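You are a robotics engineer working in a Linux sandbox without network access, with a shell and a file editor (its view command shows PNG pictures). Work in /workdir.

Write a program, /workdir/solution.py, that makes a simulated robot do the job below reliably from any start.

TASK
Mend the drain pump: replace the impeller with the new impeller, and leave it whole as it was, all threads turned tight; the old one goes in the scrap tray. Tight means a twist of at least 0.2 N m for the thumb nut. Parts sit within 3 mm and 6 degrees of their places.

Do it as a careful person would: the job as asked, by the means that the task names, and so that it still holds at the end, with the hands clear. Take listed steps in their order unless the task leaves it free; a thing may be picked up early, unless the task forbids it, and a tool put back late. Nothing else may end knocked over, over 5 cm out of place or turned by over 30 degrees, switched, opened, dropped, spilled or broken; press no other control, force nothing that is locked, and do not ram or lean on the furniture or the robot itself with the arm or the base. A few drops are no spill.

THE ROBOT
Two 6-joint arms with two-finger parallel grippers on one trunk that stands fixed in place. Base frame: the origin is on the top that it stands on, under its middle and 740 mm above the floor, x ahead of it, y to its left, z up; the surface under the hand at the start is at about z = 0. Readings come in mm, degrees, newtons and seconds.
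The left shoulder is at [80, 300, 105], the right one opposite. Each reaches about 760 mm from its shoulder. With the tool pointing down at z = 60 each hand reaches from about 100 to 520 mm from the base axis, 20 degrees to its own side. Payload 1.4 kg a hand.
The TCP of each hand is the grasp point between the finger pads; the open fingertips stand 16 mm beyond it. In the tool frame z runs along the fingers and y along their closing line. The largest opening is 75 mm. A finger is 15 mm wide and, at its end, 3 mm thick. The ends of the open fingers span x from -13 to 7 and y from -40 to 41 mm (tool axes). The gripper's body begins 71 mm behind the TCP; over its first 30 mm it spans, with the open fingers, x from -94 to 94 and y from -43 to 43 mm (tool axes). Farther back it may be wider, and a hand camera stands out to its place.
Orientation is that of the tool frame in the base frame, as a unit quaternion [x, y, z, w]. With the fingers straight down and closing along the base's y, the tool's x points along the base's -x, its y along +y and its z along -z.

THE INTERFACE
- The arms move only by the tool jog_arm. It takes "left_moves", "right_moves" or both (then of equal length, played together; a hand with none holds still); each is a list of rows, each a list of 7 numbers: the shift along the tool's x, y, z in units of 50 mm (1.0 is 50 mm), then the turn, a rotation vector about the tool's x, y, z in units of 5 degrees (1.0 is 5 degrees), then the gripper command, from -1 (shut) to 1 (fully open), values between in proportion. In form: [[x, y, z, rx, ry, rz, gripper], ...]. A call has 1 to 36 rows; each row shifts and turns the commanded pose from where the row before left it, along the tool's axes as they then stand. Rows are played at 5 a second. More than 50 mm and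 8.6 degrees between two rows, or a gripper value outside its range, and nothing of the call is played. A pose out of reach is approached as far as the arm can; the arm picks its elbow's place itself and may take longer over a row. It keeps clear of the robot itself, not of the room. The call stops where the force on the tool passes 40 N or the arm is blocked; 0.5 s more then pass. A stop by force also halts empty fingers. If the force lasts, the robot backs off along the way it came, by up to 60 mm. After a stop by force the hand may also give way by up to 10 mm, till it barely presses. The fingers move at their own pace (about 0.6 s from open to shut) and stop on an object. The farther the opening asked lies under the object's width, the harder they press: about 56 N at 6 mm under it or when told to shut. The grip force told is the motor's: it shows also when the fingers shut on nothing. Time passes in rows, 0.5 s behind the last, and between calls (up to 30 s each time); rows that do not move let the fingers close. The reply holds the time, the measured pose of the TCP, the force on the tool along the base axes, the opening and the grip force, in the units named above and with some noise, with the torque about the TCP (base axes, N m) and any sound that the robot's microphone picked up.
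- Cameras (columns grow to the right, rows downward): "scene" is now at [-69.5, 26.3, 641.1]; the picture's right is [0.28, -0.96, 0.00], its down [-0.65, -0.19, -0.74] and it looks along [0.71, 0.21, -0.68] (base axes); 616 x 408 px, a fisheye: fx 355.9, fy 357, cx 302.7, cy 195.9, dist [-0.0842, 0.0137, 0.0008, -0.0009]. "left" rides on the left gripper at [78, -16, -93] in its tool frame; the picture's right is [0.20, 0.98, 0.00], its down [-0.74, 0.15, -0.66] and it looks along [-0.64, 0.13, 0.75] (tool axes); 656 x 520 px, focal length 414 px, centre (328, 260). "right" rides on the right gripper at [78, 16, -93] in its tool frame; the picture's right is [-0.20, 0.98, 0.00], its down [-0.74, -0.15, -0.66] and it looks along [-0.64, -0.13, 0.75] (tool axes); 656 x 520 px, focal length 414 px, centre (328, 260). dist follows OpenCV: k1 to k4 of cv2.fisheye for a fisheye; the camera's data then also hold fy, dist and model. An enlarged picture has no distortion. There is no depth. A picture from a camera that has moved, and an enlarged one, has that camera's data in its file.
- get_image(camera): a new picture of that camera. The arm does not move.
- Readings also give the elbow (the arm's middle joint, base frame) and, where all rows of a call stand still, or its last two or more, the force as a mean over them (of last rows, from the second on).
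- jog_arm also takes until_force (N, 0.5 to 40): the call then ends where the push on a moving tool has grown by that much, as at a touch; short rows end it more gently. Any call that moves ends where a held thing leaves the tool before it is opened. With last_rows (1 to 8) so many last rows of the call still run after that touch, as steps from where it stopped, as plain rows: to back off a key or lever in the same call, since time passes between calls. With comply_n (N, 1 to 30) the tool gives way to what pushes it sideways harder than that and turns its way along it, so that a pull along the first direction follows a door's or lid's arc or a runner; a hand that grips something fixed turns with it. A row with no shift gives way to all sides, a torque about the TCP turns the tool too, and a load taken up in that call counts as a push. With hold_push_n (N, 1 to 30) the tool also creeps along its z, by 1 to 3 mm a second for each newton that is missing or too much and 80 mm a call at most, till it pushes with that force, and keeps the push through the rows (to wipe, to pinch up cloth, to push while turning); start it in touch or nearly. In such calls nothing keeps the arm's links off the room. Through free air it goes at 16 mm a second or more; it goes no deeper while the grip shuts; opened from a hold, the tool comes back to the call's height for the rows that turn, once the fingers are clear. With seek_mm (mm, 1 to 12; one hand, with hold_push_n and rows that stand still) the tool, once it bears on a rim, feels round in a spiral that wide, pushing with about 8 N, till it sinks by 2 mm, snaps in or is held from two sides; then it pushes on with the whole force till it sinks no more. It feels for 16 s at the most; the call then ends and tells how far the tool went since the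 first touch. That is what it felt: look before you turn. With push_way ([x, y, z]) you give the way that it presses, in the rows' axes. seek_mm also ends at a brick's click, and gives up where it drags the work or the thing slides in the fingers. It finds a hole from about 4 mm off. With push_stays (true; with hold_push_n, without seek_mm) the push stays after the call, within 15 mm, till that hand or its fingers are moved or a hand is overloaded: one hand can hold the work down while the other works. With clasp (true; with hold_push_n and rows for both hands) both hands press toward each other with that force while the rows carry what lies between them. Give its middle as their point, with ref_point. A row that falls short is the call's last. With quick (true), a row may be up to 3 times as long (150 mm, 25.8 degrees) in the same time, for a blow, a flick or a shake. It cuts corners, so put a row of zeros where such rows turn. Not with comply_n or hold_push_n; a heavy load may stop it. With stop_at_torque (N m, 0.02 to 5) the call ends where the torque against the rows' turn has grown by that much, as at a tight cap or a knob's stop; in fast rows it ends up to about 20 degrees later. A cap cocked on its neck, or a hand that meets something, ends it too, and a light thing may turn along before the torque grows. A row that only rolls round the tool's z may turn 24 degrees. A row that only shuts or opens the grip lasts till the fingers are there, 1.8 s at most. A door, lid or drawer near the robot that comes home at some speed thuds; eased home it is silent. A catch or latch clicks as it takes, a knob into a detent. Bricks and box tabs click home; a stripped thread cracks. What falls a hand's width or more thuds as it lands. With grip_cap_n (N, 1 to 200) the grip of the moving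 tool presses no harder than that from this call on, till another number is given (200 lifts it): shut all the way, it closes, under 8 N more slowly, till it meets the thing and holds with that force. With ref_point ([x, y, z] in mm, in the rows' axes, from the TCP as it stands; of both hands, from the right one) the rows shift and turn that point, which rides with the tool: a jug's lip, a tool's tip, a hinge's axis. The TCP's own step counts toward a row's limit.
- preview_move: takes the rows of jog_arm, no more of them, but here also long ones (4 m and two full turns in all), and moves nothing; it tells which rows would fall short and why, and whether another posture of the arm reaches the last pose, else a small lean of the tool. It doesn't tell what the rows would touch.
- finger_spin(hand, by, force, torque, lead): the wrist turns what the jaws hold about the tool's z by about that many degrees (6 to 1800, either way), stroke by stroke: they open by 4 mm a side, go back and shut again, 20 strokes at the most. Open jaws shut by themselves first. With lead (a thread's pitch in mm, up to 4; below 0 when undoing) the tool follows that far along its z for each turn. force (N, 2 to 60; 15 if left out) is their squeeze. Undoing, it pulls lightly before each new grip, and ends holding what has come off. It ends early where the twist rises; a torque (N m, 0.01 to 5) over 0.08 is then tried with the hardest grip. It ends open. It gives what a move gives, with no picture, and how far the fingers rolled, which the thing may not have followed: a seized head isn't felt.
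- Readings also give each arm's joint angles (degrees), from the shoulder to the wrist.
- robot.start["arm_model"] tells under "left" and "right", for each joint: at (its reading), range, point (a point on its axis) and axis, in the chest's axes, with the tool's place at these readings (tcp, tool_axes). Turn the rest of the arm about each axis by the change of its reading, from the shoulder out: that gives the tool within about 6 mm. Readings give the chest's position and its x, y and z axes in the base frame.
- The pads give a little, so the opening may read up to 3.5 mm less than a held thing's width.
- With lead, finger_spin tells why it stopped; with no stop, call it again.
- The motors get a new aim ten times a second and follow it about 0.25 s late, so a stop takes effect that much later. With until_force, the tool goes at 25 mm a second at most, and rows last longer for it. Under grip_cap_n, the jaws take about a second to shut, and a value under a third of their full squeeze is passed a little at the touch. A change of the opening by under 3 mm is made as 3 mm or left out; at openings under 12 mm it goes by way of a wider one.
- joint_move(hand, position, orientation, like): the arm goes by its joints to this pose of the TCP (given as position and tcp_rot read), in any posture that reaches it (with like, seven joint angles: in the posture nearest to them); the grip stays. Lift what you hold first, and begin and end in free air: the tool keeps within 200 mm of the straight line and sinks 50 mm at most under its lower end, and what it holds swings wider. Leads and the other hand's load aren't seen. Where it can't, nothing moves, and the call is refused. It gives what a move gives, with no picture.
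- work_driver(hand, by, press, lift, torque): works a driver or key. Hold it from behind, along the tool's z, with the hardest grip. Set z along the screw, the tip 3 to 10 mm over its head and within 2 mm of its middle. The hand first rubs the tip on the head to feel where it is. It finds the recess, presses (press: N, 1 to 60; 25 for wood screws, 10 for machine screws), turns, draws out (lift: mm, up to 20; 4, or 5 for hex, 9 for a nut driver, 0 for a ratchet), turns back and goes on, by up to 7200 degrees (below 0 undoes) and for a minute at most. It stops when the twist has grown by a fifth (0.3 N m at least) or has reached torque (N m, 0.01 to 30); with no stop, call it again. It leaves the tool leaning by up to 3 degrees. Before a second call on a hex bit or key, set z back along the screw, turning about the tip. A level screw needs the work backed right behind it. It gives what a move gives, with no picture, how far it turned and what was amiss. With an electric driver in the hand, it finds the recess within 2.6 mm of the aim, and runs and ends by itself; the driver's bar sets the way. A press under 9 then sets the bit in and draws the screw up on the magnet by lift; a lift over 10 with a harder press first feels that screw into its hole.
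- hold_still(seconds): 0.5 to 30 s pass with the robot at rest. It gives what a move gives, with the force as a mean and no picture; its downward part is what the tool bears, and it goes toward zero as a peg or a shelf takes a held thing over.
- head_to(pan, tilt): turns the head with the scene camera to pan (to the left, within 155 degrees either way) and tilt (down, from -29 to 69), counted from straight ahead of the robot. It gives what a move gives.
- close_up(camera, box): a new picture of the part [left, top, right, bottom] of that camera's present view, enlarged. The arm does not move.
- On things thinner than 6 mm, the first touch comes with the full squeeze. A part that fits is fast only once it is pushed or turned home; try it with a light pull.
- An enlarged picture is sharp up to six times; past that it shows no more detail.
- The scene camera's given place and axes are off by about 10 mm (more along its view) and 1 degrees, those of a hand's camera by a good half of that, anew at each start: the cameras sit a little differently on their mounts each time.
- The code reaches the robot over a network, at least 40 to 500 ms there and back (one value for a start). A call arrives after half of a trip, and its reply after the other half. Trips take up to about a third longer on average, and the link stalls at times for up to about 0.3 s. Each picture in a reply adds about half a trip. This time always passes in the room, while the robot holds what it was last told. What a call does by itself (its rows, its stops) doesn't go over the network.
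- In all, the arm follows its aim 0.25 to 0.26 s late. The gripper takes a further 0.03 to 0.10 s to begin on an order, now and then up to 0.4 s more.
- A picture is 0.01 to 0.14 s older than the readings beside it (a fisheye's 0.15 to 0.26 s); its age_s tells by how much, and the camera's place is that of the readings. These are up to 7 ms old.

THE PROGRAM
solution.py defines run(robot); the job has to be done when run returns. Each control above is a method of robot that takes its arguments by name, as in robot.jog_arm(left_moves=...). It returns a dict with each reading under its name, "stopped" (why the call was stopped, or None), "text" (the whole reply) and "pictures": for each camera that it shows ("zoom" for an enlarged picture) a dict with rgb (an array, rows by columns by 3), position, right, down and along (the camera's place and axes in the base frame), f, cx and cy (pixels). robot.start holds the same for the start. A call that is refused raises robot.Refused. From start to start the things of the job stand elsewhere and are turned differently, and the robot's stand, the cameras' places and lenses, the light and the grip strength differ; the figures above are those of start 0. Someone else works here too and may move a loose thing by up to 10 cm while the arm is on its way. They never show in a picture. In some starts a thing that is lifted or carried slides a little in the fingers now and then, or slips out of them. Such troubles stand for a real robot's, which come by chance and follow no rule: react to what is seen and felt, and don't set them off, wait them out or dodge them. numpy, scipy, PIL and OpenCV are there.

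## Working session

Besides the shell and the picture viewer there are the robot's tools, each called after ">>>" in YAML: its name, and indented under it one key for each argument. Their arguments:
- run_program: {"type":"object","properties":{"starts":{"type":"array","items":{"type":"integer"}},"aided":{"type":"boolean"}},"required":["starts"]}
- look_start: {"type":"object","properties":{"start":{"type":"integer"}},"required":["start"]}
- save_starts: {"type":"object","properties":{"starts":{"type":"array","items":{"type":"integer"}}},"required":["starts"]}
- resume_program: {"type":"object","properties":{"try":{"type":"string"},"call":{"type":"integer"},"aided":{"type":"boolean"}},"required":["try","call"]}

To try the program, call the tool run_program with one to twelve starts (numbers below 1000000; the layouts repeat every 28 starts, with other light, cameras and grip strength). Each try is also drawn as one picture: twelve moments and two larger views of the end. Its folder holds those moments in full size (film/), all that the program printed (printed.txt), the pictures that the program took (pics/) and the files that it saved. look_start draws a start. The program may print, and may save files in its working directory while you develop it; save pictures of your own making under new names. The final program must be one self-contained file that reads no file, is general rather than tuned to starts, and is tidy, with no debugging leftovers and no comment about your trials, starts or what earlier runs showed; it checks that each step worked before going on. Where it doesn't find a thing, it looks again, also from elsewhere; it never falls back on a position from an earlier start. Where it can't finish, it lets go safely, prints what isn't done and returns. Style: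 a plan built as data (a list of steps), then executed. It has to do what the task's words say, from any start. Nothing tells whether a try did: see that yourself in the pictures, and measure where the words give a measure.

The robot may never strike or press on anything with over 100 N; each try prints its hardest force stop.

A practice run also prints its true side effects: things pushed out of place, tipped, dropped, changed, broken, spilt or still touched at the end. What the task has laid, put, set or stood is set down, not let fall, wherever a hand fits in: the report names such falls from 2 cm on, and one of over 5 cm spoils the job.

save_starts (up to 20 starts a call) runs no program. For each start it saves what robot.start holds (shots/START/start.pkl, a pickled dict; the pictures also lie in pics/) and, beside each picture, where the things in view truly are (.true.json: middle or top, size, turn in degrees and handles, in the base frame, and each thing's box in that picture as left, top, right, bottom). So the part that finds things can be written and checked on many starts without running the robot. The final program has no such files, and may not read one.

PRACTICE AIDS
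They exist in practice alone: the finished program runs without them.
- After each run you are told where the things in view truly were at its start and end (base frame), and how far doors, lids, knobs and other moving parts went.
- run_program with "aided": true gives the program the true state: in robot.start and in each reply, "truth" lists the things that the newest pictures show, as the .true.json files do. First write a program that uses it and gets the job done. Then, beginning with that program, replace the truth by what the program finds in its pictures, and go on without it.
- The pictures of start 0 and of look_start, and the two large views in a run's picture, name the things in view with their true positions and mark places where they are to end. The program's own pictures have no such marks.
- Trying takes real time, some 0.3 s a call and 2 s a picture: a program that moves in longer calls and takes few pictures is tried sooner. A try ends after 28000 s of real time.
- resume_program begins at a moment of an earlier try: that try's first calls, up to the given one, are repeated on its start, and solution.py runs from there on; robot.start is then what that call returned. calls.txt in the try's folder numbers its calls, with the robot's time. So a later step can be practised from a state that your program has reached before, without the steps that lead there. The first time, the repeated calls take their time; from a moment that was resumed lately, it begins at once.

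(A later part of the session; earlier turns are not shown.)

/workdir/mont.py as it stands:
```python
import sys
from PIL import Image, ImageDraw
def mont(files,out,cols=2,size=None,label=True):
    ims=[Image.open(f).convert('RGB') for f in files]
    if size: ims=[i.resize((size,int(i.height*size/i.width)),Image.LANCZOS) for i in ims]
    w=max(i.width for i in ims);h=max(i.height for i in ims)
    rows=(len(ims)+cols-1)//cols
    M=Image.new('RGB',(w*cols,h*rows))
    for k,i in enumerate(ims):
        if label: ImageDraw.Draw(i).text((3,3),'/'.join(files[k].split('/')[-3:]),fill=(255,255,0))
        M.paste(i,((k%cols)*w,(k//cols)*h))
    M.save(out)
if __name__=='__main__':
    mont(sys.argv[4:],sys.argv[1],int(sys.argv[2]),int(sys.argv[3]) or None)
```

>>> run_program:
  starts: [0]
  aided: true

```text
start 0: the program ran to its end; ended at 103 s after 89 calls; force stops 0; side effects: none; picture: runs/005_start0/film.png
truly, at the start (base frame, mm): pump volute middle [250.0, 44.0, 80.0], turned -90.0 degrees; lint chamber middle [250.0, 57.0, 112.0], turned -90.0 degrees; new impeller middle [130.0, -131.0, 12.0], turned -48.0 degrees; thumb nut middle [250.0, 96.0, 132.0], turned -90.0 degrees; thumb nut middle [250.0, 4.0, 132.0], turned -90.0 degrees; scrap top [269.0, -249.0, 4.0], turned -51.0 degrees; scrap tray middle [269.0, -249.0, 11.0], turned -51.0 degrees; pump leaflet middle [521.0, 12.0, 133.0], turned -94.0 degrees
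truly, at the end (base frame, mm): seal ring middle [250.0, 50.0, 62.0], turned -90.0 degrees; pump volute middle [250.0, 44.0, 80.0], turned -90.0 degrees; lint chamber middle [250.0, 57.0, 112.0], turned -90.0 degrees; new impeller middle [130.0, -131.0, 12.0], turned -48.0 degrees; thumb nut middle [250.0, 96.0, 132.0], turned -90.0 degrees; thumb nut middle [250.0, 4.0, 132.0], turned -90.0 degrees; scrap top [269.0, -249.0, 4.0], turned -51.0 degrees; scrap tray middle [269.0, -249.0, 11.0], turned -51.0 degrees; pump leaflet middle [521.0, 12.0, 133.0], turned -94.0 degrees
.08] w 75.0 0.0 
[ 93.64  -1.78 120.75  64.67 134.88  95.14]
left t 49.3 [145.3  50.2  99.6] d [-15.3  -0.2 -19.6] [-0.45 -7.44  0.19] F [0.6, -1.9, 1.8] [0.09, 0.08, -0.05] w 75.0 0.0 
[ 62.54 -22.32 116.46  67.27  97.53  21.31]
left t 53.2 [181.6 118.  162.2] d [-21.6   2.  -12.2] [ 0.26 -6.04 -0.11] F [-1.2, 4.3, -5.0] [-0.14, -0.05, 0.09] w 75.0 0.1 
[ 27.8  -16.09 119.19  64.63  68.05 -59.81]
left t 57.3 [267.8 171.2 122.9] d [-17.8  -1.2  -2.9] [-0.31 -5.98 -0.  ] F [-4.2, -1.8, -2.1] [0.04, -0.03, 0.1] w 75.0 0.0 
[ 11.13 -19.07 133.27  56.6   50.9  -75.59]
left t 60.3 [262.9 191.8  85.6] d [-12.9  -1.8  -5.6] [-0.56 -6.88  0.09] F [0.2, -1.7, 2.4] [0.1, 0.11, 0.07] w 75.0 0.1 
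left t 64.0 [242.8 220.  156.5] d [-22.8   0.   -6.5] [ 0.62 -6.38  0.17] F [-2.3, 1.9, -4.4] [-0.11, -0.08, -0.09] w 75.0 0.1 
right t 66.5 [ 253.  -203.5  149.6] d [-3.   3.5  0.4] [0.35 0.1  0.72] F [5.7, 1.4, 3.0] [0.01, 0.05, -0.05] w 75.0 0.0 
[ 52.77   6.69  86.32  74.94  80.99 -36.28]
right t 68.6 [250.6 -52.4 170.5] d [-0.6  2.4 -0.5] [0.21 0.54 0.89] F [-4.6, -5.7, -5.5] [0.01, -0.11, -0.09] w 75.0 0.0 
[ 56.31  12.84  74.89  75.42  79.06 -32.06]
right t 71.4 [250.5  -4.7 190.1] d [-0.5  4.7 -0.1] [-0.03  0.46  0.16] F [-4.3, -7.4, -6.4] [0.06, -0.12, 0.03] w 75.0 0.2 
[64.34  1.76 90.03 69.26 96.5  18.25]
right t 75.2 [200.3 -18.1 178.8] d [-0.3 -1.9  1.2] [ 0.05 -0.52 -0.17] F [1.8, 0.1, -0.4] [0.11, 0.02, 0.11] w 75.0 0.1 
[ 40.32 -11.17 122.92  43.87  64.07 -43.99]
right t 79.0 [248.6 -79.2 100.2] d [ 1.4 -0.8 -0.2] [ 0.69 -0.35  0.31] F [4.7, 4.2, 2.6] [0.01, 0.03, -0.06] w 75.0 0.0 
right t 82.5 [ 248.1 -149.   168.2] d [ 1.9 -1.   1.8] [-0.59 -0.03 -0.88] F [-4.4, -1.2, -5.6] [0.12, -0.05, 0.02] w 75.0 0.0 
right t 83.5 [ 248.1 -148.9  168.2] d [ 1.9 -1.1  1.8] [-0.59 -0.03 -0.88] F [-3.0, -1.1, -2.2] [0.06, -0.04, 0.03] w 75.0 0.0 
right t 86.9 [ 248.  -148.9  168.4] d [ 2.  -1.1  1.6] [-0.67 -0.   -0.39] F [-2.1, -1.3, -2.1] [0.06, 0.0, 0.05] w 55.9 0.1 
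right t 90.2 [ 248.2 -148.9  168.5] d [ 1.8 -1.1  1.5] [-0.67 -0.   -0.39] F [-2.7, 0.9, -2.1] [0.08, -0.04, 0.06] w 37.9 0.1 
right t 93.8 [ 248.3 -148.9  168.7] d [ 1.7 -1.1  1.3] [-0.67 -0.   -0.39] F [-0.6, -0.2, -2.3] [0.09, -0.01, 0.04] w 25.9 0.1 
right t 97.1 [ 248.4 -148.9  168.8] d [ 1.6 -1.1  1.2] [-0.67 -0.   -0.39] F [-1.3, 0.2, -1.4] [0.07, -0.01, -0.02] w 12.0 0.0 
right t 100.3 [ 248.6 -148.9  168.9] d [ 1.4 -1.1  1.1] [-0.74  0.1  -0.45] F [-1.3, -1.5, -2.5] [0.09, -0.02, 0.03] w 0.0 42.8
```

```bash
cd /workdir; d=runs/005_start0; sed -n 8,24p $d/printed.txt; python3 mont.py pics/a.png 3 0 $d/p{0,1,2,3,4,5,6,7,8}.png;  python3 mont.py pics/b.png 3 0 $d/p{9,10,11,12,13,14}.png $d/f{l75,l26,l0}.png
```

```text
left t 25.0 [252.  249.3 149.3] d [-2.   0.7  0.7] [ 0.51  0.27 -0.2 ] F [1.8, -0.1, 0.6] [-0.06, -0.03, -0.02] w 75.0 0.1 
[ 40.97  -5.37  98.42  80.35  82.47 -48.59]
left t 27.3 [248.3 154.1 169.8] d [ 1.7 -4.1  0.2] [-0.75 -0.08 -0.89] F [-3.2, 4.7, -5.6] [0.05, 0.0, 0.03] w 75.0 0.1 
[ 49.06   3.08  87.86  81.47  83.47 -40.51]
left t 30.1 [249.2  95.7 179.2] d [0.8 0.3 0.8] [ 0.63  0.23 -0.18] F [-3.3, 6.0, -4.3] [-0.11, -0.03, -0.09] w 75.0 0.2 
[ 52.77   7.44  81.98  78.53  80.99 -36.28]
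left t 32.8 [247.8  55.5 182.5] d [ 2.2 -5.5  2.5] [-1.1   0.25  0.05] F [-2.8, 6.2, -4.5] [0.06, 0.05, -0.03] w 75.0 0.0 
[ 56.77  14.9   72.99  79.47  81.85 -32.33]
left t 35.8 [248.9  15.3 182.9] d [ 1.1 -5.3  2.1] [0.03 0.1  0.15] F [-4.4, 8.8, -6.4] [-0.07, -0.01, -0.1] w 75.0 0.1 
[55.78  4.02 85.96 75.27 92.78 10.42]
left t 39.7 [227.8  49.4 181.8] d [2.2 0.6 3.2] [-0.31 -0.77  0.94] F [2.6, -4.6, 4.2] [0.07, 0.1, -0.11] w 75.0 0.0 
[ 60.75   2.67  86.97  82.9  103.05  59.89]
left t 43.4 [202.2  46.9 183.2] d [-2.2  3.1  1.8] [ 0.52 -0.3   0.42] F [-0.3, 0.1, -2.4] [-0.09, -0.04, -0.09] w 75.0 0.2 
[ 77.47  -5.48 111.14  67.2  119.22  75.61]
left t 46.5 [160.7  50.1 119.9] d [-0.7 -0.1  0.1] [-0.86 -0.82  0.12] F [0.6, -5.0, 4.1] [0.13, 0.12, -0.08] w 75.0 0.0 
[ 93.64  -1.78 120.75  64.67 134.88  95.14]
left t 49.3 [145.3  50.2  99.6] d [-15.3  -0.2 -19.6] [-0.45 -7.44  0.19] F [0.6, -1.9, 1.8] [0.09, 0.08, -0.05] w 75.0 0.0 
```

View /workdir/pics/a.png

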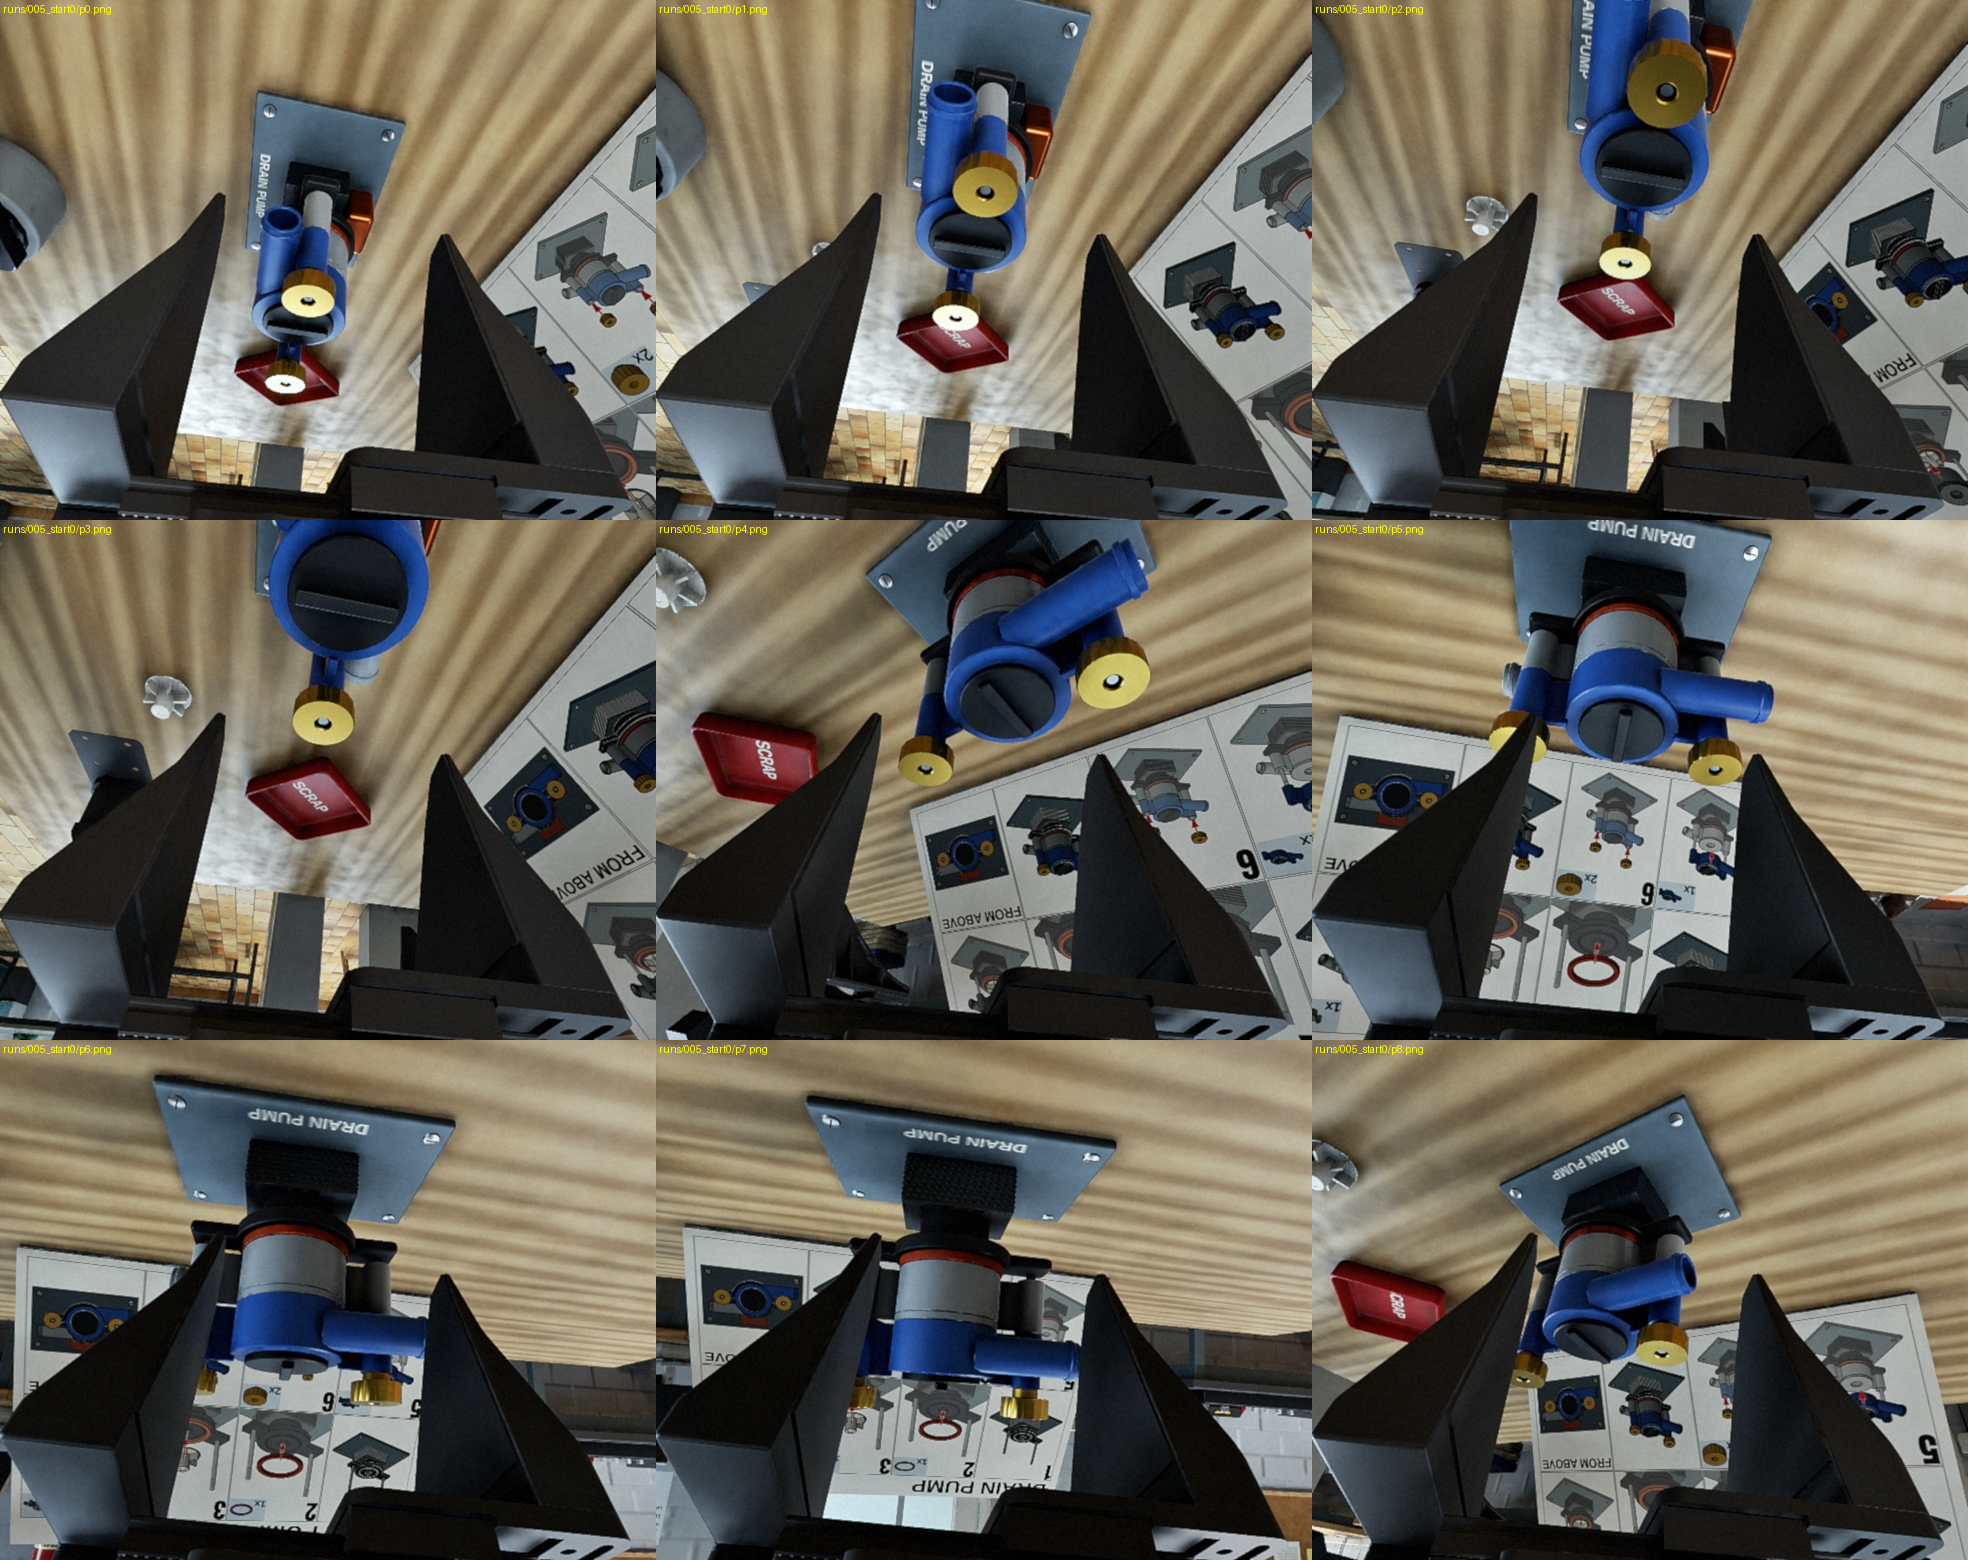

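View /workdir/pics/b.png

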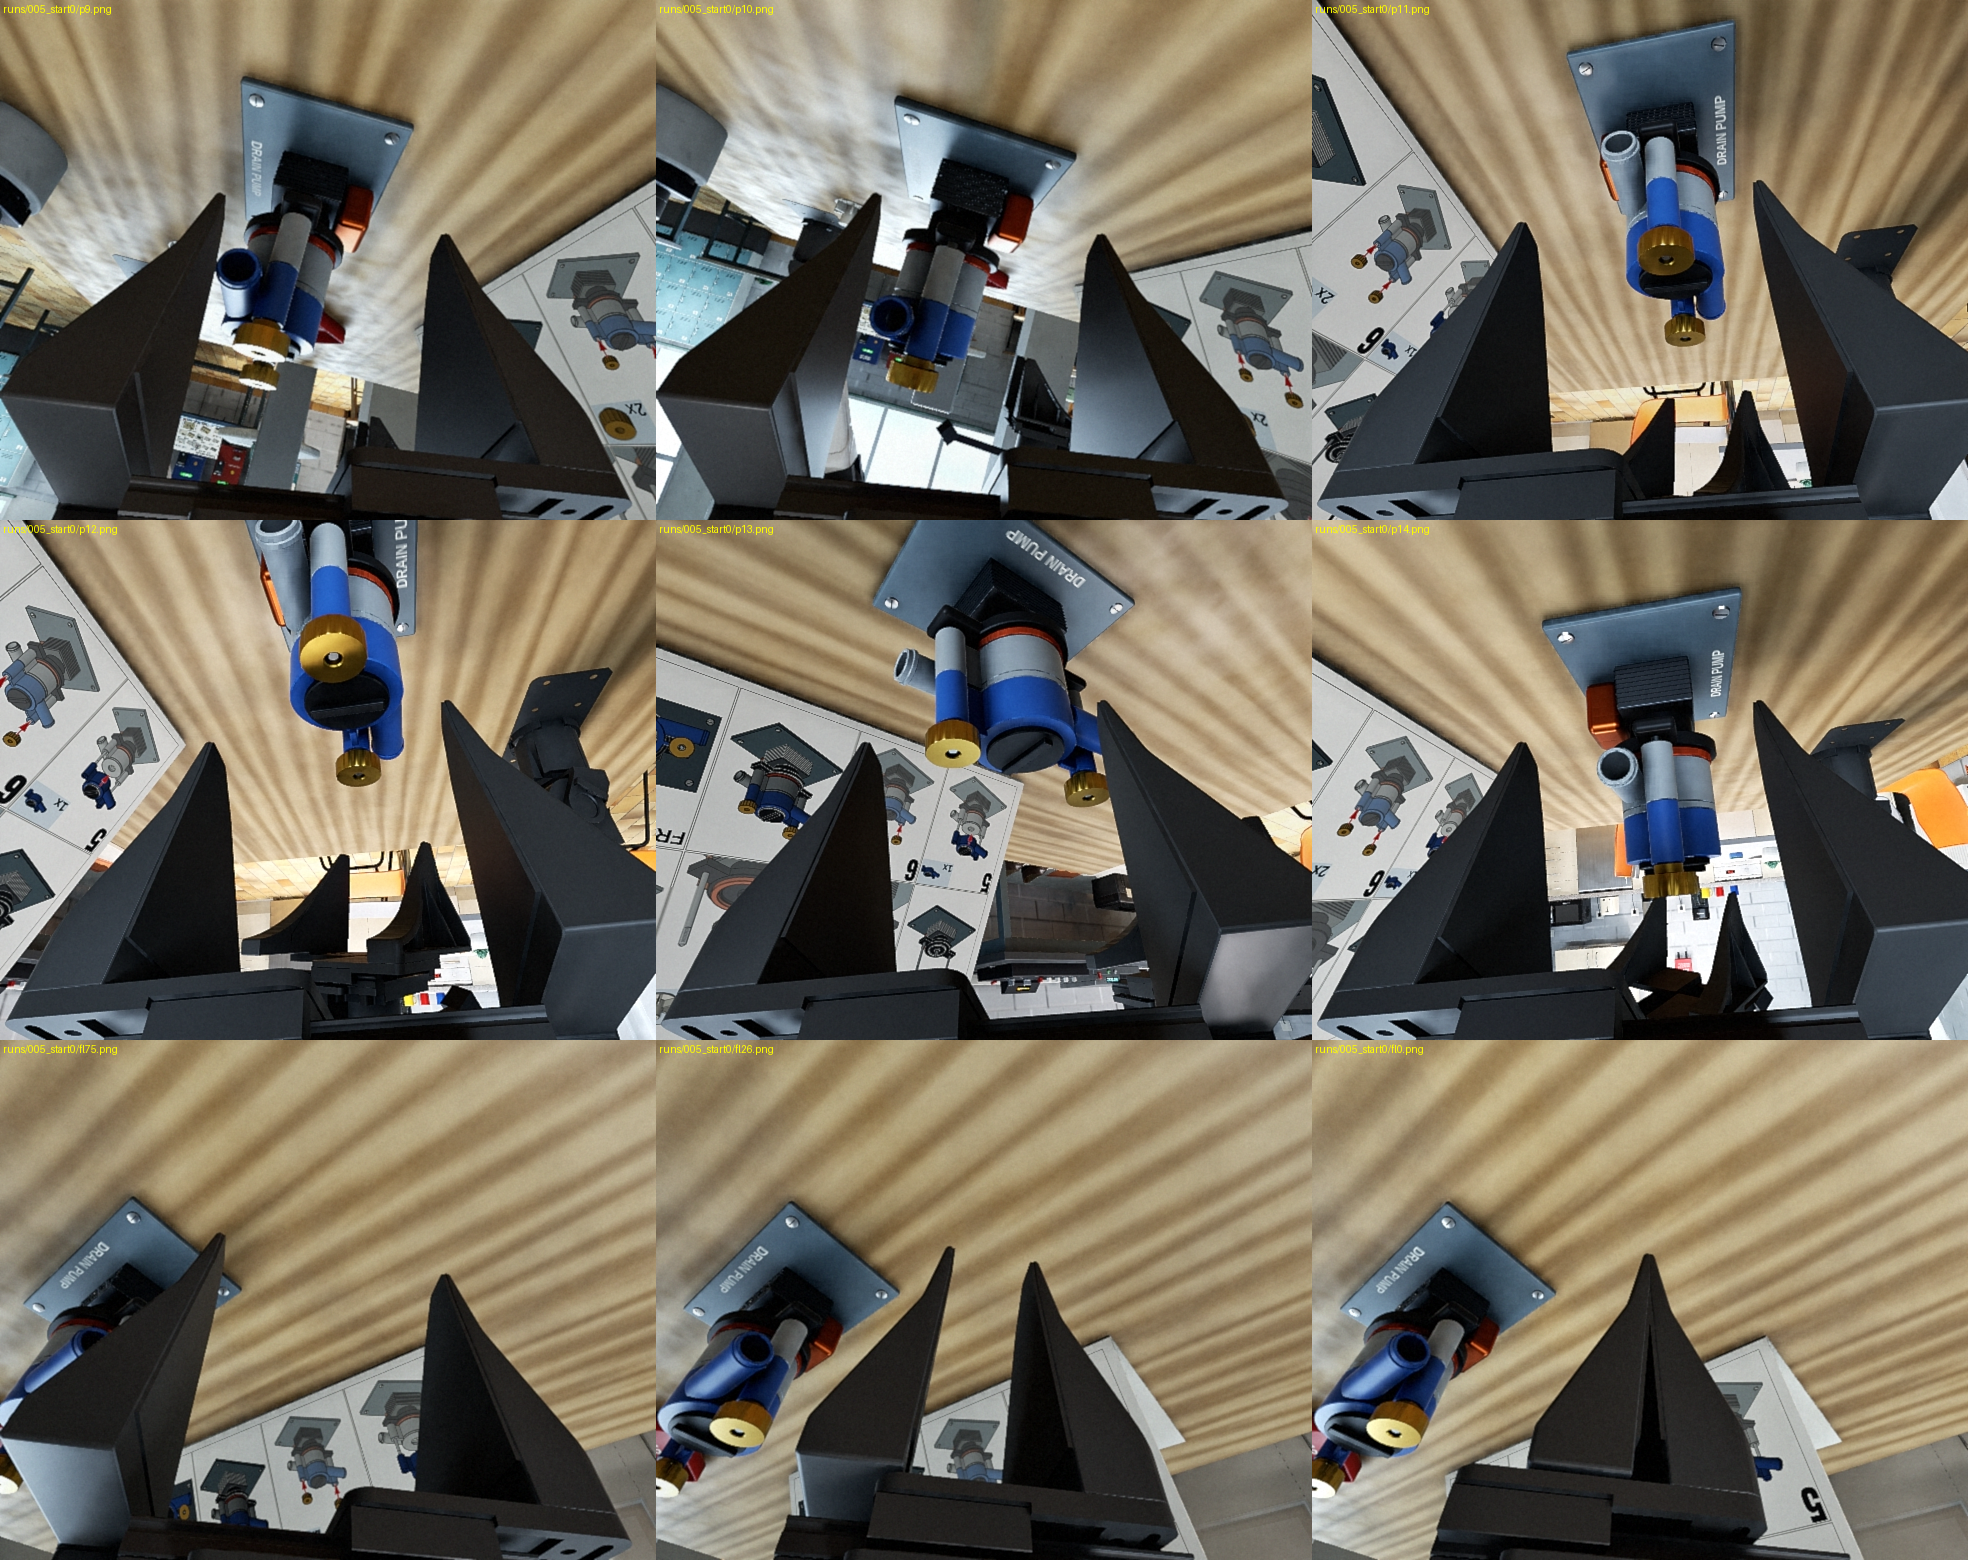

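```bash
cd /workdir; cat > dev/vis0.py <<'EOF'
import numpy as np, cv2
from scipy.spatial.transform import Rotation as Rot
from kin import rx,ry,rz
def frame(R=np.eye(3),p=(0,0,0)):
    T=np.eye(4);T[:3,:3]=R;T[:3,3]=p;return T
def inv(T): return frame(T[:3,:3].T,-T[:3,:3].T@T[:3,3])
def act(T,P): return np.asarray(P,float)@T[:3,:3].T+T[:3,3]
def twist(v): return frame(Rot.from_rotvec(v[3:],degrees=True).as_matrix(),v[:3])
def untwist(T): return np.r_[T[:3,3],Rot.from_matrix(T[:3,:3]).as_rotvec(degrees=True)]
def campose(p):
    U,_,V=np.linalg.svd(np.c_[p['right'],p['down'],p['along']]); return frame(U@V,p['position'])
def proj(p,P): return P[...,:2]/P[...,2:]*p['f']+[p['cx']-.5,p['cy']-.5]
EOF
cat > /tmp/t.py <<'EOF'
import sys,pickle; sys.path.insert(0,'/workdir/dev')
from vis0 import *
from PIL import Image, ImageDraw
def crop(n,box,s):
    im=Image.open(f'/workdir/runs/005_start0/{n}.png').crop(box); im=im.resize((im.width*s,im.height*s),Image.BICUBIC)
    im=Image.fromarray((255*(np.array(im)/255.)**.6).astype('uint8'))
    return im
a=crop('p6',(130,20,470,380),3).rotate(180); b=crop('p14',(210,50,450,410),3).rotate(180)
M=Image.new('RGB',(a.width+b.width,a.height));M.paste(a,(0,0));M.paste(b,(a.width,0));M.save('/workdir/pics/a.png')
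EOF
python3 /tmp/t.py
```

```text
(no output)
```

View /workdir/pics/a.png

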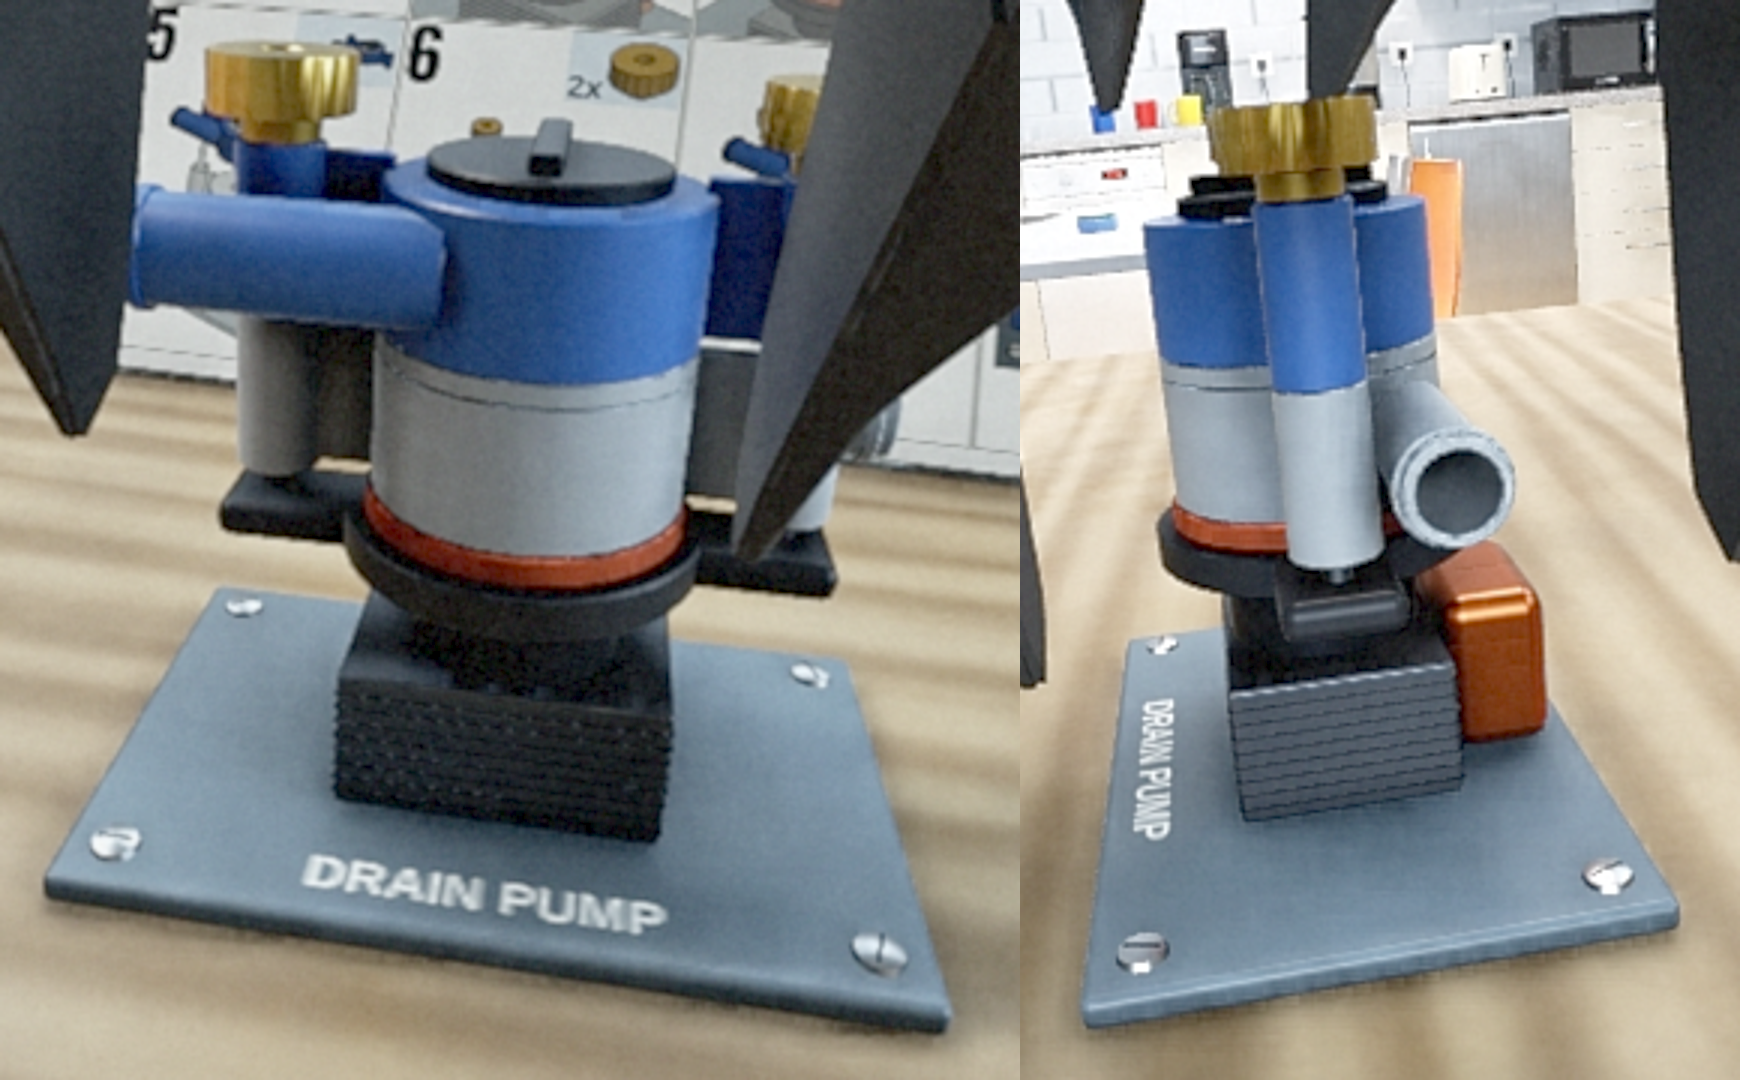

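```bash
cd /workdir; cat > dev/vis1.py <<'EOF'
from vis0 import *
from collections import namedtuple
Solid=namedtuple('Solid','round colour R centre half name')
AXES={'x':ry(90),'y':rx(-90),'z':np.eye(3)}
def rod(colour,r,lo,hi,at=(0,0),axis='z',name=''):
    c=np.insert(np.array(at,float),'xyz'.index(axis),(lo+hi)/2)
    return Solid(True,colour,AXES[axis],c,np.array([r,r,(hi-lo)/2]),name)
def block(colour,x,y,z,turn=0,name=''):
    b=np.array([x,y,z],float); return Solid(False,colour,rz(turn),rz(turn)@b.mean(1),(b[:,1]-b[:,0])/2,name)
def cast(bodies,pic,uv):
    """Depth, solid number and face normal of the first thing under each pixel."""
    rays=np.c_[(uv-[pic['cx']-.5,pic['cy']-.5])/pic['f'],np.ones(len(uv))]
    depth=np.full(len(uv),1e9); which=np.full(len(uv),-1); normal=np.zeros((len(uv),3)); k=-1
    for solids,T in bodies:
        for s in solids:
            k+=1
            R=T[:3,:3]@s.R; o=-(act(T,s.centre)@R)/s.half; d=rays@R/s.half
            d[np.abs(d)<1e-12]=1e-12
            a,b=(-1-o)/d,(1-o)/d
            near,far=np.minimum(a,b),np.maximum(a,b)
            if s.round:
                A=d[:,0]**2+d[:,1]**2; B=d[:,:2]@o[:2]; D=B*B-A*(o[:2]@o[:2]-1)
                root=np.sqrt(np.maximum(D,0))
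                near[:,0]=near[:,1]=np.where(D>0,(-B-root)/A,1e9); far[:,0]=far[:,1]=(-B+root)/A
            t=near.max(1); hit=np.flatnonzero((t<far.min(1))&(t>0)&(t<depth))
            face=near[hit].argmax(1); n=np.eye(3)[face]*-np.sign(d[hit])
            if s.round:
                n=np.where(face[:,None]<2,(o+t[hit,None]*d[hit])*[1,1,0],n)
            depth[hit],which[hit],normal[hit]=t[hit],k,n@R.T
    return depth,which,normal
def outline(s,eye,gap):
    """Points and tangents on the edges and silhouettes of a solid, in its unit frame."""
    P,D=[],[]
    def line(a,axis):
        n=max(1,int(2*s.half[axis]/gap)); p=np.tile(np.array(a,float),(n,1)); p[:,axis]=(np.arange(n)+.5)/n*2-1
        P.append(p); D.append(np.tile(np.eye(3)[axis],(n,1)))
    if s.round:
        a=np.linspace(0,2*np.pi,max(10,int(2*np.pi*s.half[0]/gap)),endpoint=False)
        for z in (-1,1):
            P.append(np.c_[np.cos(a),np.sin(a),np.full(len(a),z)]); D.append(np.c_[-np.sin(a),np.cos(a),0*a])
        e=(eye-s.centre)@s.R/s.half; far=np.hypot(e[0],e[1])
        if far>1:
            for sign in (-1,1):
                a=np.arctan2(e[1],e[0])+sign*np.arccos(1/far); line([np.cos(a),np.sin(a),0],2)
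    else:
        for axis in range(3):
            for u in (-1,1):
                for v in (-1,1): line(np.insert([u,v],axis,0),axis)
    return np.vstack(P),np.vstack(D)
def edges(bodies,index,pic,mask=None,gap=4.):
    solids,T=bodies[index]; eye=inv(T)[:3,3]; first=sum(len(b[0]) for b in bodies[:index])
    step=gap*np.linalg.norm(act(T,solids[0].centre))/pic['f']
    L,P,D,K=[],[],[],[]
    for k,s in enumerate(solids):
        p,d=outline(s,eye,step); L.append(p); P.append(p*s.half@s.R.T+s.centre); D.append(d@s.R.T); K.append(np.full(len(p),first+k))
    L,P,D,K=np.vstack(L),np.vstack(P),np.vstack(D),np.concatenate(K)
    C=act(T,P); uv=proj(pic,C); t=proj(pic,act(T,P+.1*D))-uv; ln=np.linalg.norm(t,axis=1)+1e-9
    n=t[:,::-1]*[1,-1]/ln[:,None]; h,w=pic['rgb'].shape[:2]
    ok=(C[:,2]>20)&(uv>4).all(1)&(uv<[w-5,h-5]).all(1)&(ln*C[:,2]/pic['f']>.02)
    if mask is not None: ok[ok]=mask[uv[ok,1].round().astype(int),uv[ok,0].round().astype(int)]==0
    L,P,K,C,uv,n=L[ok],P[ok],K[ok],C[ok],uv[ok],n[ok]
    off=np.array([-2.5,-.3,.3,2.5])
    depth,which,normal=cast(bodies,pic,(uv+off[:,None,None]*n).reshape(-1,2))
    depth,which,normal=depth.reshape(4,-1),which.reshape(4,-1),normal.reshape(4,-1,3)
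    colour=np.array([s.colour for b in bodies for s in b[0]]+[''])[which]
    def bend(i,j): return (normal[i]*normal[j]).sum(1)<.6
    ok=((which[1]==K)|(which[2]==K))&(depth[1:3].min(0)>C[:,2]-2.5)
    ok&=(colour[0]==colour[1])&(colour[2]==colour[3])&~(bend(0,1)&(which[0]>=0))&~(bend(2,3)&(which[3]>=0))
    contrast=colour[1]!=colour[2]
    ok&=contrast|((bend(1,2)|(abs(depth[1]-depth[2])>4))&(colour[1]!='black'))
    return dict(L=L[ok],P=P[ok],K=K[ok]-first,uv=uv[ok],n=n[ok],weight=np.where(contrast,1,.5)[ok],a=colour[1][ok],b=colour[2][ok])
def tones(pic):
    if 'tones' not in pic:
        g=np.sqrt(cv2.GaussianBlur(pic['rgb'].astype(np.float32),(0,0),.7)+8)
        m=g.mean(2,keepdims=True); pic['tones']=np.concatenate([m,1.2*(g-m)],2)
    return pic['tones']
def profile(pic,uv,n,reach):
    s=np.arange(-reach-2,reach+2.01,.5); t=n[:,::-1]*[1,-1]; I=0
    for k in (-1.2,0,1.2):
        q=((uv+k*t)[:,None]+s[None,:,None]*n[:,None]).astype(np.float32)
        I=I+cv2.remap(tones(pic),q[...,0],q[...,1],cv2.INTER_LINEAR,borderMode=cv2.BORDER_REPLICATE)/3
    return s,I
def find(pic,e,reach):
    s,I=profile(pic,e['uv'],e['n'],reach)
    G=np.linalg.norm(I[:,4:]-I[:,:-4],axis=2); s=s[2:-2]
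    peak=(G[:,1:-1]>=G[:,2:])&(G[:,1:-1]>G[:,:-2])
    score=np.where(peak,np.minimum(G[:,1:-1],2.)*np.exp(-.5*(s[1:-1]/(.8*reach))**2),0)
    i=score.argmax(1)+1; r=np.arange(len(i)); a,b,c=G[r,i-1],G[r,i],G[r,i+1]
    d=s[i]+.25*np.clip((a-c)/np.minimum(a-2*b+c,-1e-6),-1,1)
    return d,np.where(score.max(1)>0,np.clip((b-.25)/.75,0,1),0)
def shift(pic,e,reach):
    g=cv2.GaussianBlur(tones(pic),(0,0),1.8); gx=cv2.Sobel(g,-1,1,0)/8; gy=cv2.Sobel(g,-1,0,1)/8
    ang=np.round(np.arctan2(e['n'][:,1],e['n'][:,0])/np.pi*8).astype(int)%8; S=0
    for k in set(ang):
        c,s=np.cos(k*np.pi/8),np.sin(k*np.pi/8)
        m=np.minimum(np.linalg.norm(gx*c+gy*s,axis=2),.3)-np.minimum(np.linalg.norm(gy*c-gx*s,axis=2),.3)
        m=np.pad(m,reach)
        for (u,v),w in zip(e['uv'][ang==k].round().astype(int),e['weight'][ang==k]): S=S+w*m[v:v+2*reach+1,u:u+2*reach+1]
    v,u=np.unravel_index(np.argmax(S),S.shape); return np.array([u-reach,v-reach])
def fit(bodies,index,pic,sigma,mask=None,search=0,reaches=(10,7,5,3,2,2)):
    bodies=list(bodies); solids,T0=bodies[index]; T=T0
    if search:
        e=edges(bodies,index,pic,mask); d=shift(pic,e,search); c=act(T,e['P'].mean(0))
        T=frame(p=np.r_[d*c[2]/pic['f'],0])@T
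    for reach in reaches:
        bodies[index]=solids,T; e=edges(bodies,index,pic,mask); d,w=find(pic,e,reach); goal=e['uv']+d[:,None]*e['n']; w=w*e['weight']
        for _ in range(4):
            C=act(T,e['P']); r=((goal-proj(pic,C))*e['n']).sum(1)
            g=np.c_[e['n'],-(e['n']*C[:,:2]).sum(1)/C[:,2]]*(pic['f']/C[:,2:])@T[:3,:3]
            J=np.c_[g,np.radians(np.cross(e['P'],g))]
            W=w/(1+(r/max(.5,reach/4))**2)**2/4
            H=J.T@(J*W[:,None])+np.diag(1/np.square(sigma))
            T=T@twist(np.linalg.solve(H,J.T@(W*r)-untwist(inv(T0)@T)/np.square(sigma)))
    e.update(r=r,w=w,goal=goal,T=T,H=H,score=((abs(r)<1)*w).sum()/e['weight'].sum()); return e
def draw(pic,es,scale=2,box=None):
    im=cv2.resize((255*(pic['rgb']/255.)**.8).astype('uint8'),None,fx=scale,fy=scale,interpolation=cv2.INTER_CUBIC)
    for e in es:
        uv=proj(pic,act(e['T'],e['P'])) if 'T' in e else e['uv']
        for i,p in enumerate(uv):
            good='r' not in e or (abs(e['r'][i])<1 and e['w'][i]>0)
            cv2.circle(im,tuple(int(x) for x in ((p+.5)*scale-.5)*16),16,(0,255,0) if good else (255,0,255),-1,cv2.LINE_AA,4)
    if box is not None: im=im[max(0,int(box[1]*scale)):int(box[3]*scale),max(0,int(box[0]*scale)):int(box[2]*scale)]
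    return im
def sheet(ims,out,cols=3):
    h=max(i.shape[0] for i in ims);w=max(i.shape[1] for i in ims); M=np.zeros((h*((len(ims)+cols-1)//cols),w*cols,3),'uint8')
    for k,i in enumerate(ims): M[k//cols*h:k//cols*h+i.shape[0],k%cols*w:k%cols*w+i.shape[1]]=i
    cv2.imwrite(out,M[...,::-1])
EOF
cat > dev/model0.py <<'EOF'
from vis1 import *
D0=dict(px=70,py=50,pz=4,sx=61,sy=41,sr=4,sz=5.5,stx=26,sty=22,stz=32,cx=16,cy0=22,cy1=38,cz0=10,cz1=38,nr=17,fr=32,fz0=53,fz1=60,ex=57,ey=10,ez0=53,ez1=60,rr=29,rz=65,
 vr=28,vz=95,slr=8,slz0=65,vpy=18,vpz=78,pr=9,br=10,vpx=66,bl=4,cz=121,csz=125,capr=20,capz=124,barx=2.5,bary=17,barz=129,cpy=18,cpz=109,cpx=68,web=3,webz=121,nutr=13,nz0=130,nz1=140,colr=7,hole=3.3)
def model(d):
    g=type('G',(),d)
    base=[block('slate',(-g.px,g.px),(-g.py,g.py),(0,g.pz),name='plate'),block('black',(-g.stx,g.stx),(-g.sty,g.sty),(g.pz,g.stz),name='stator'),
      block('copper',(-g.cx,g.cx),(g.cy0,g.cy1),(g.cz0,g.cz1),name='coil'),rod('black',g.nr,g.stz,g.fz0),rod('black',g.fr,g.fz0,g.fz1),block('black',(-g.ex,g.ex),(-g.ey,g.ey),(g.ez0,g.ez1)),rod('red',g.rr,g.fz1,g.rz)]
    base+=[rod('steel',g.sr,g.pz,g.sz,(a*g.sx,b*g.sy)) for a in(-1,1) for b in(-1,1)]
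    vol=[rod('grey',g.vr,g.rz,g.vz),block('grey',(-40,40),(-g.web,g.web),(g.slz0,g.vz)),rod('grey',g.pr,0,g.vpx-g.bl,(g.vpy,g.vpz),'x'),rod('grey',g.br,g.vpx-g.bl,g.vpx,(g.vpy,g.vpz),'x')]+[rod('grey',g.slr,g.slz0,g.vz,(x,0)) for x in(-46,46)]
    cha=[rod('blue',g.vr,g.vz,g.cz),block('blue',(-40,40),(-g.web,g.web),(g.vz,g.webz)),rod('blue',g.pr,-g.cpx+g.bl,0,(-g.cpy,g.cpz),'x'),rod('blue',g.br,-g.cpx,-g.cpx+g.bl,(-g.cpy,g.cpz),'x'),rod('black',g.capr,g.cz,g.capz),block('black',(-g.barx,g.barx),(-g.bary,g.bary),(g.capz,g.barz))]+[rod('blue',g.slr,g.vz,g.csz,(x,0)) for x in(-46,46)]
    nuts=[s for x in(-46,46) for s in(rod('brass',g.nutr,g.nz0,g.nz1,(x,0)),rod('brass',g.colr,g.csz,g.nz0,(x,0)))]
    return base+vol+cha+nuts
EOF
cat > /tmp/t.py <<'EOF'
import sys,pickle,time; sys.path.insert(0,'/workdir/dev')
from model0 import *
np.set_printoptions(precision=2,suppress=True,linewidth=160)
W=frame(rz(-90),(250,50,0)); M=model(D0); ims=[]; out=[]
def fmask(h):
    im=cv2.imread(f'/workdir/runs/005_start0/f{h}75.png'); m=np.zeros(im.shape[:2],'uint8')
    if h=='l': P=[[(222,188),(228,210),(165,485),(165,520),(0,520),(0,375),(165,245)],[(446,229),(482,285),(590,405),(635,500),(635,520),(330,520),(330,460),(412,440),(426,250)]]
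    else: P=[[(210,217),(230,245),(245,450),(335,470),(335,520),(0,520),(0,490),(60,385),(170,275)],[(445,176),(500,230),(656,345),(656,520),(500,520),(438,190)]]
    for p in P: cv2.fillPoly(m,[np.array(p)],1)
    return cv2.dilate(m,np.ones((7,7)))
for i in range(15):
    p=pickle.load(open(f'/workdir/runs/005_start0/p{i}.pkl','rb')); t=time.time()
    T0=inv(campose(p))@W; m=fmask('l' if i<11 else 'r')
    e=fit([(M,T0)],0,p,[30,30,30,8,8,8],m,search=60)
    C=W@inv(e['T']); print(i,round(e['score'],2),len(e['r']),untwist(inv(campose(p))@C),C[:3,3]-p['position'],round(time.time()-t,2))
    ims.append(draw(p,[e],1,(130,0,530,420))); out.append((p,m,e['T']))
sheet(ims,'/workdir/pics/a.png',5); pickle.dump(out,open('/tmp/fits.pkl','wb'))
EOF
python3 /tmp/t.py
```

```text
0 0.65 473 [  6.92  -4.07 -11.67   1.4   -1.88  -0.47] [ 4.42 12.81  4.11] 0.51
1 0.31 425 [ 2.88 -8.69 -4.75 -0.01 -1.02  0.67] [ 0.87  9.49 -3.96] 0.46
2 0.31 310 [  2.56 -12.43  -4.75  -0.41  -0.16   0.14] [ 0.03 11.26 -7.54] 0.44
3 0.27 193 [ 10.48 -10.84  -2.63   0.75  -2.36   1.11] [ 8.31 10.03 -8.03] 0.35
4 0.34 426 [10.98 -0.91 -4.15  2.4  -1.83  0.82] [ 3.   11.33  1.04] 0.44
5 0.52 500 [12.67  6.   -2.3   1.99 -1.84  1.41] [-0.96 13.07  5.46] 0.43
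6 0.5 679 [13.19  2.51 -2.53  0.91 -2.19  1.94] [-3.82 12.95  2.1 ] 0.44
7 0.42 638 [ 7.99 -0.99 -2.63 -0.11 -1.21  1.47] [-3.98  7.35 -1.37] 0.43
8 0.46 476 [12.78  1.22 -5.04  2.29 -1.81  0.67] [ 3.19 13.23  2.23] 0.44
9 0.5 545 [ 4.65 -2.07 -6.32  1.11 -2.11 -0.68] [ 3.42  7.36 -0.  ] 0.44
10 0.63 485 [ 3.8   2.98 -8.04  1.71 -1.99 -0.72] [3.55 7.98 3.41] 0.4
11 0.71 485 [-3.48 -2.81  0.23 -1.61  0.61 -1.71] [ 3.   -2.08 -2.6 ] 0.43
12 0.64 361 [-2.6   0.62 -3.51 -0.97  0.35 -2.01] [ 2.14 -3.24  2.1 ] 0.41
13 0.6 464 [-3.09  0.6  -3.86 -0.97  1.27 -1.5 ] [-0.69 -4.42  2.21] 0.42
14 0.69 490 [-2.9   1.64 -3.32 -0.39  0.94 -2.34] [ 2.64 -3.28  2.09] 0.42
```

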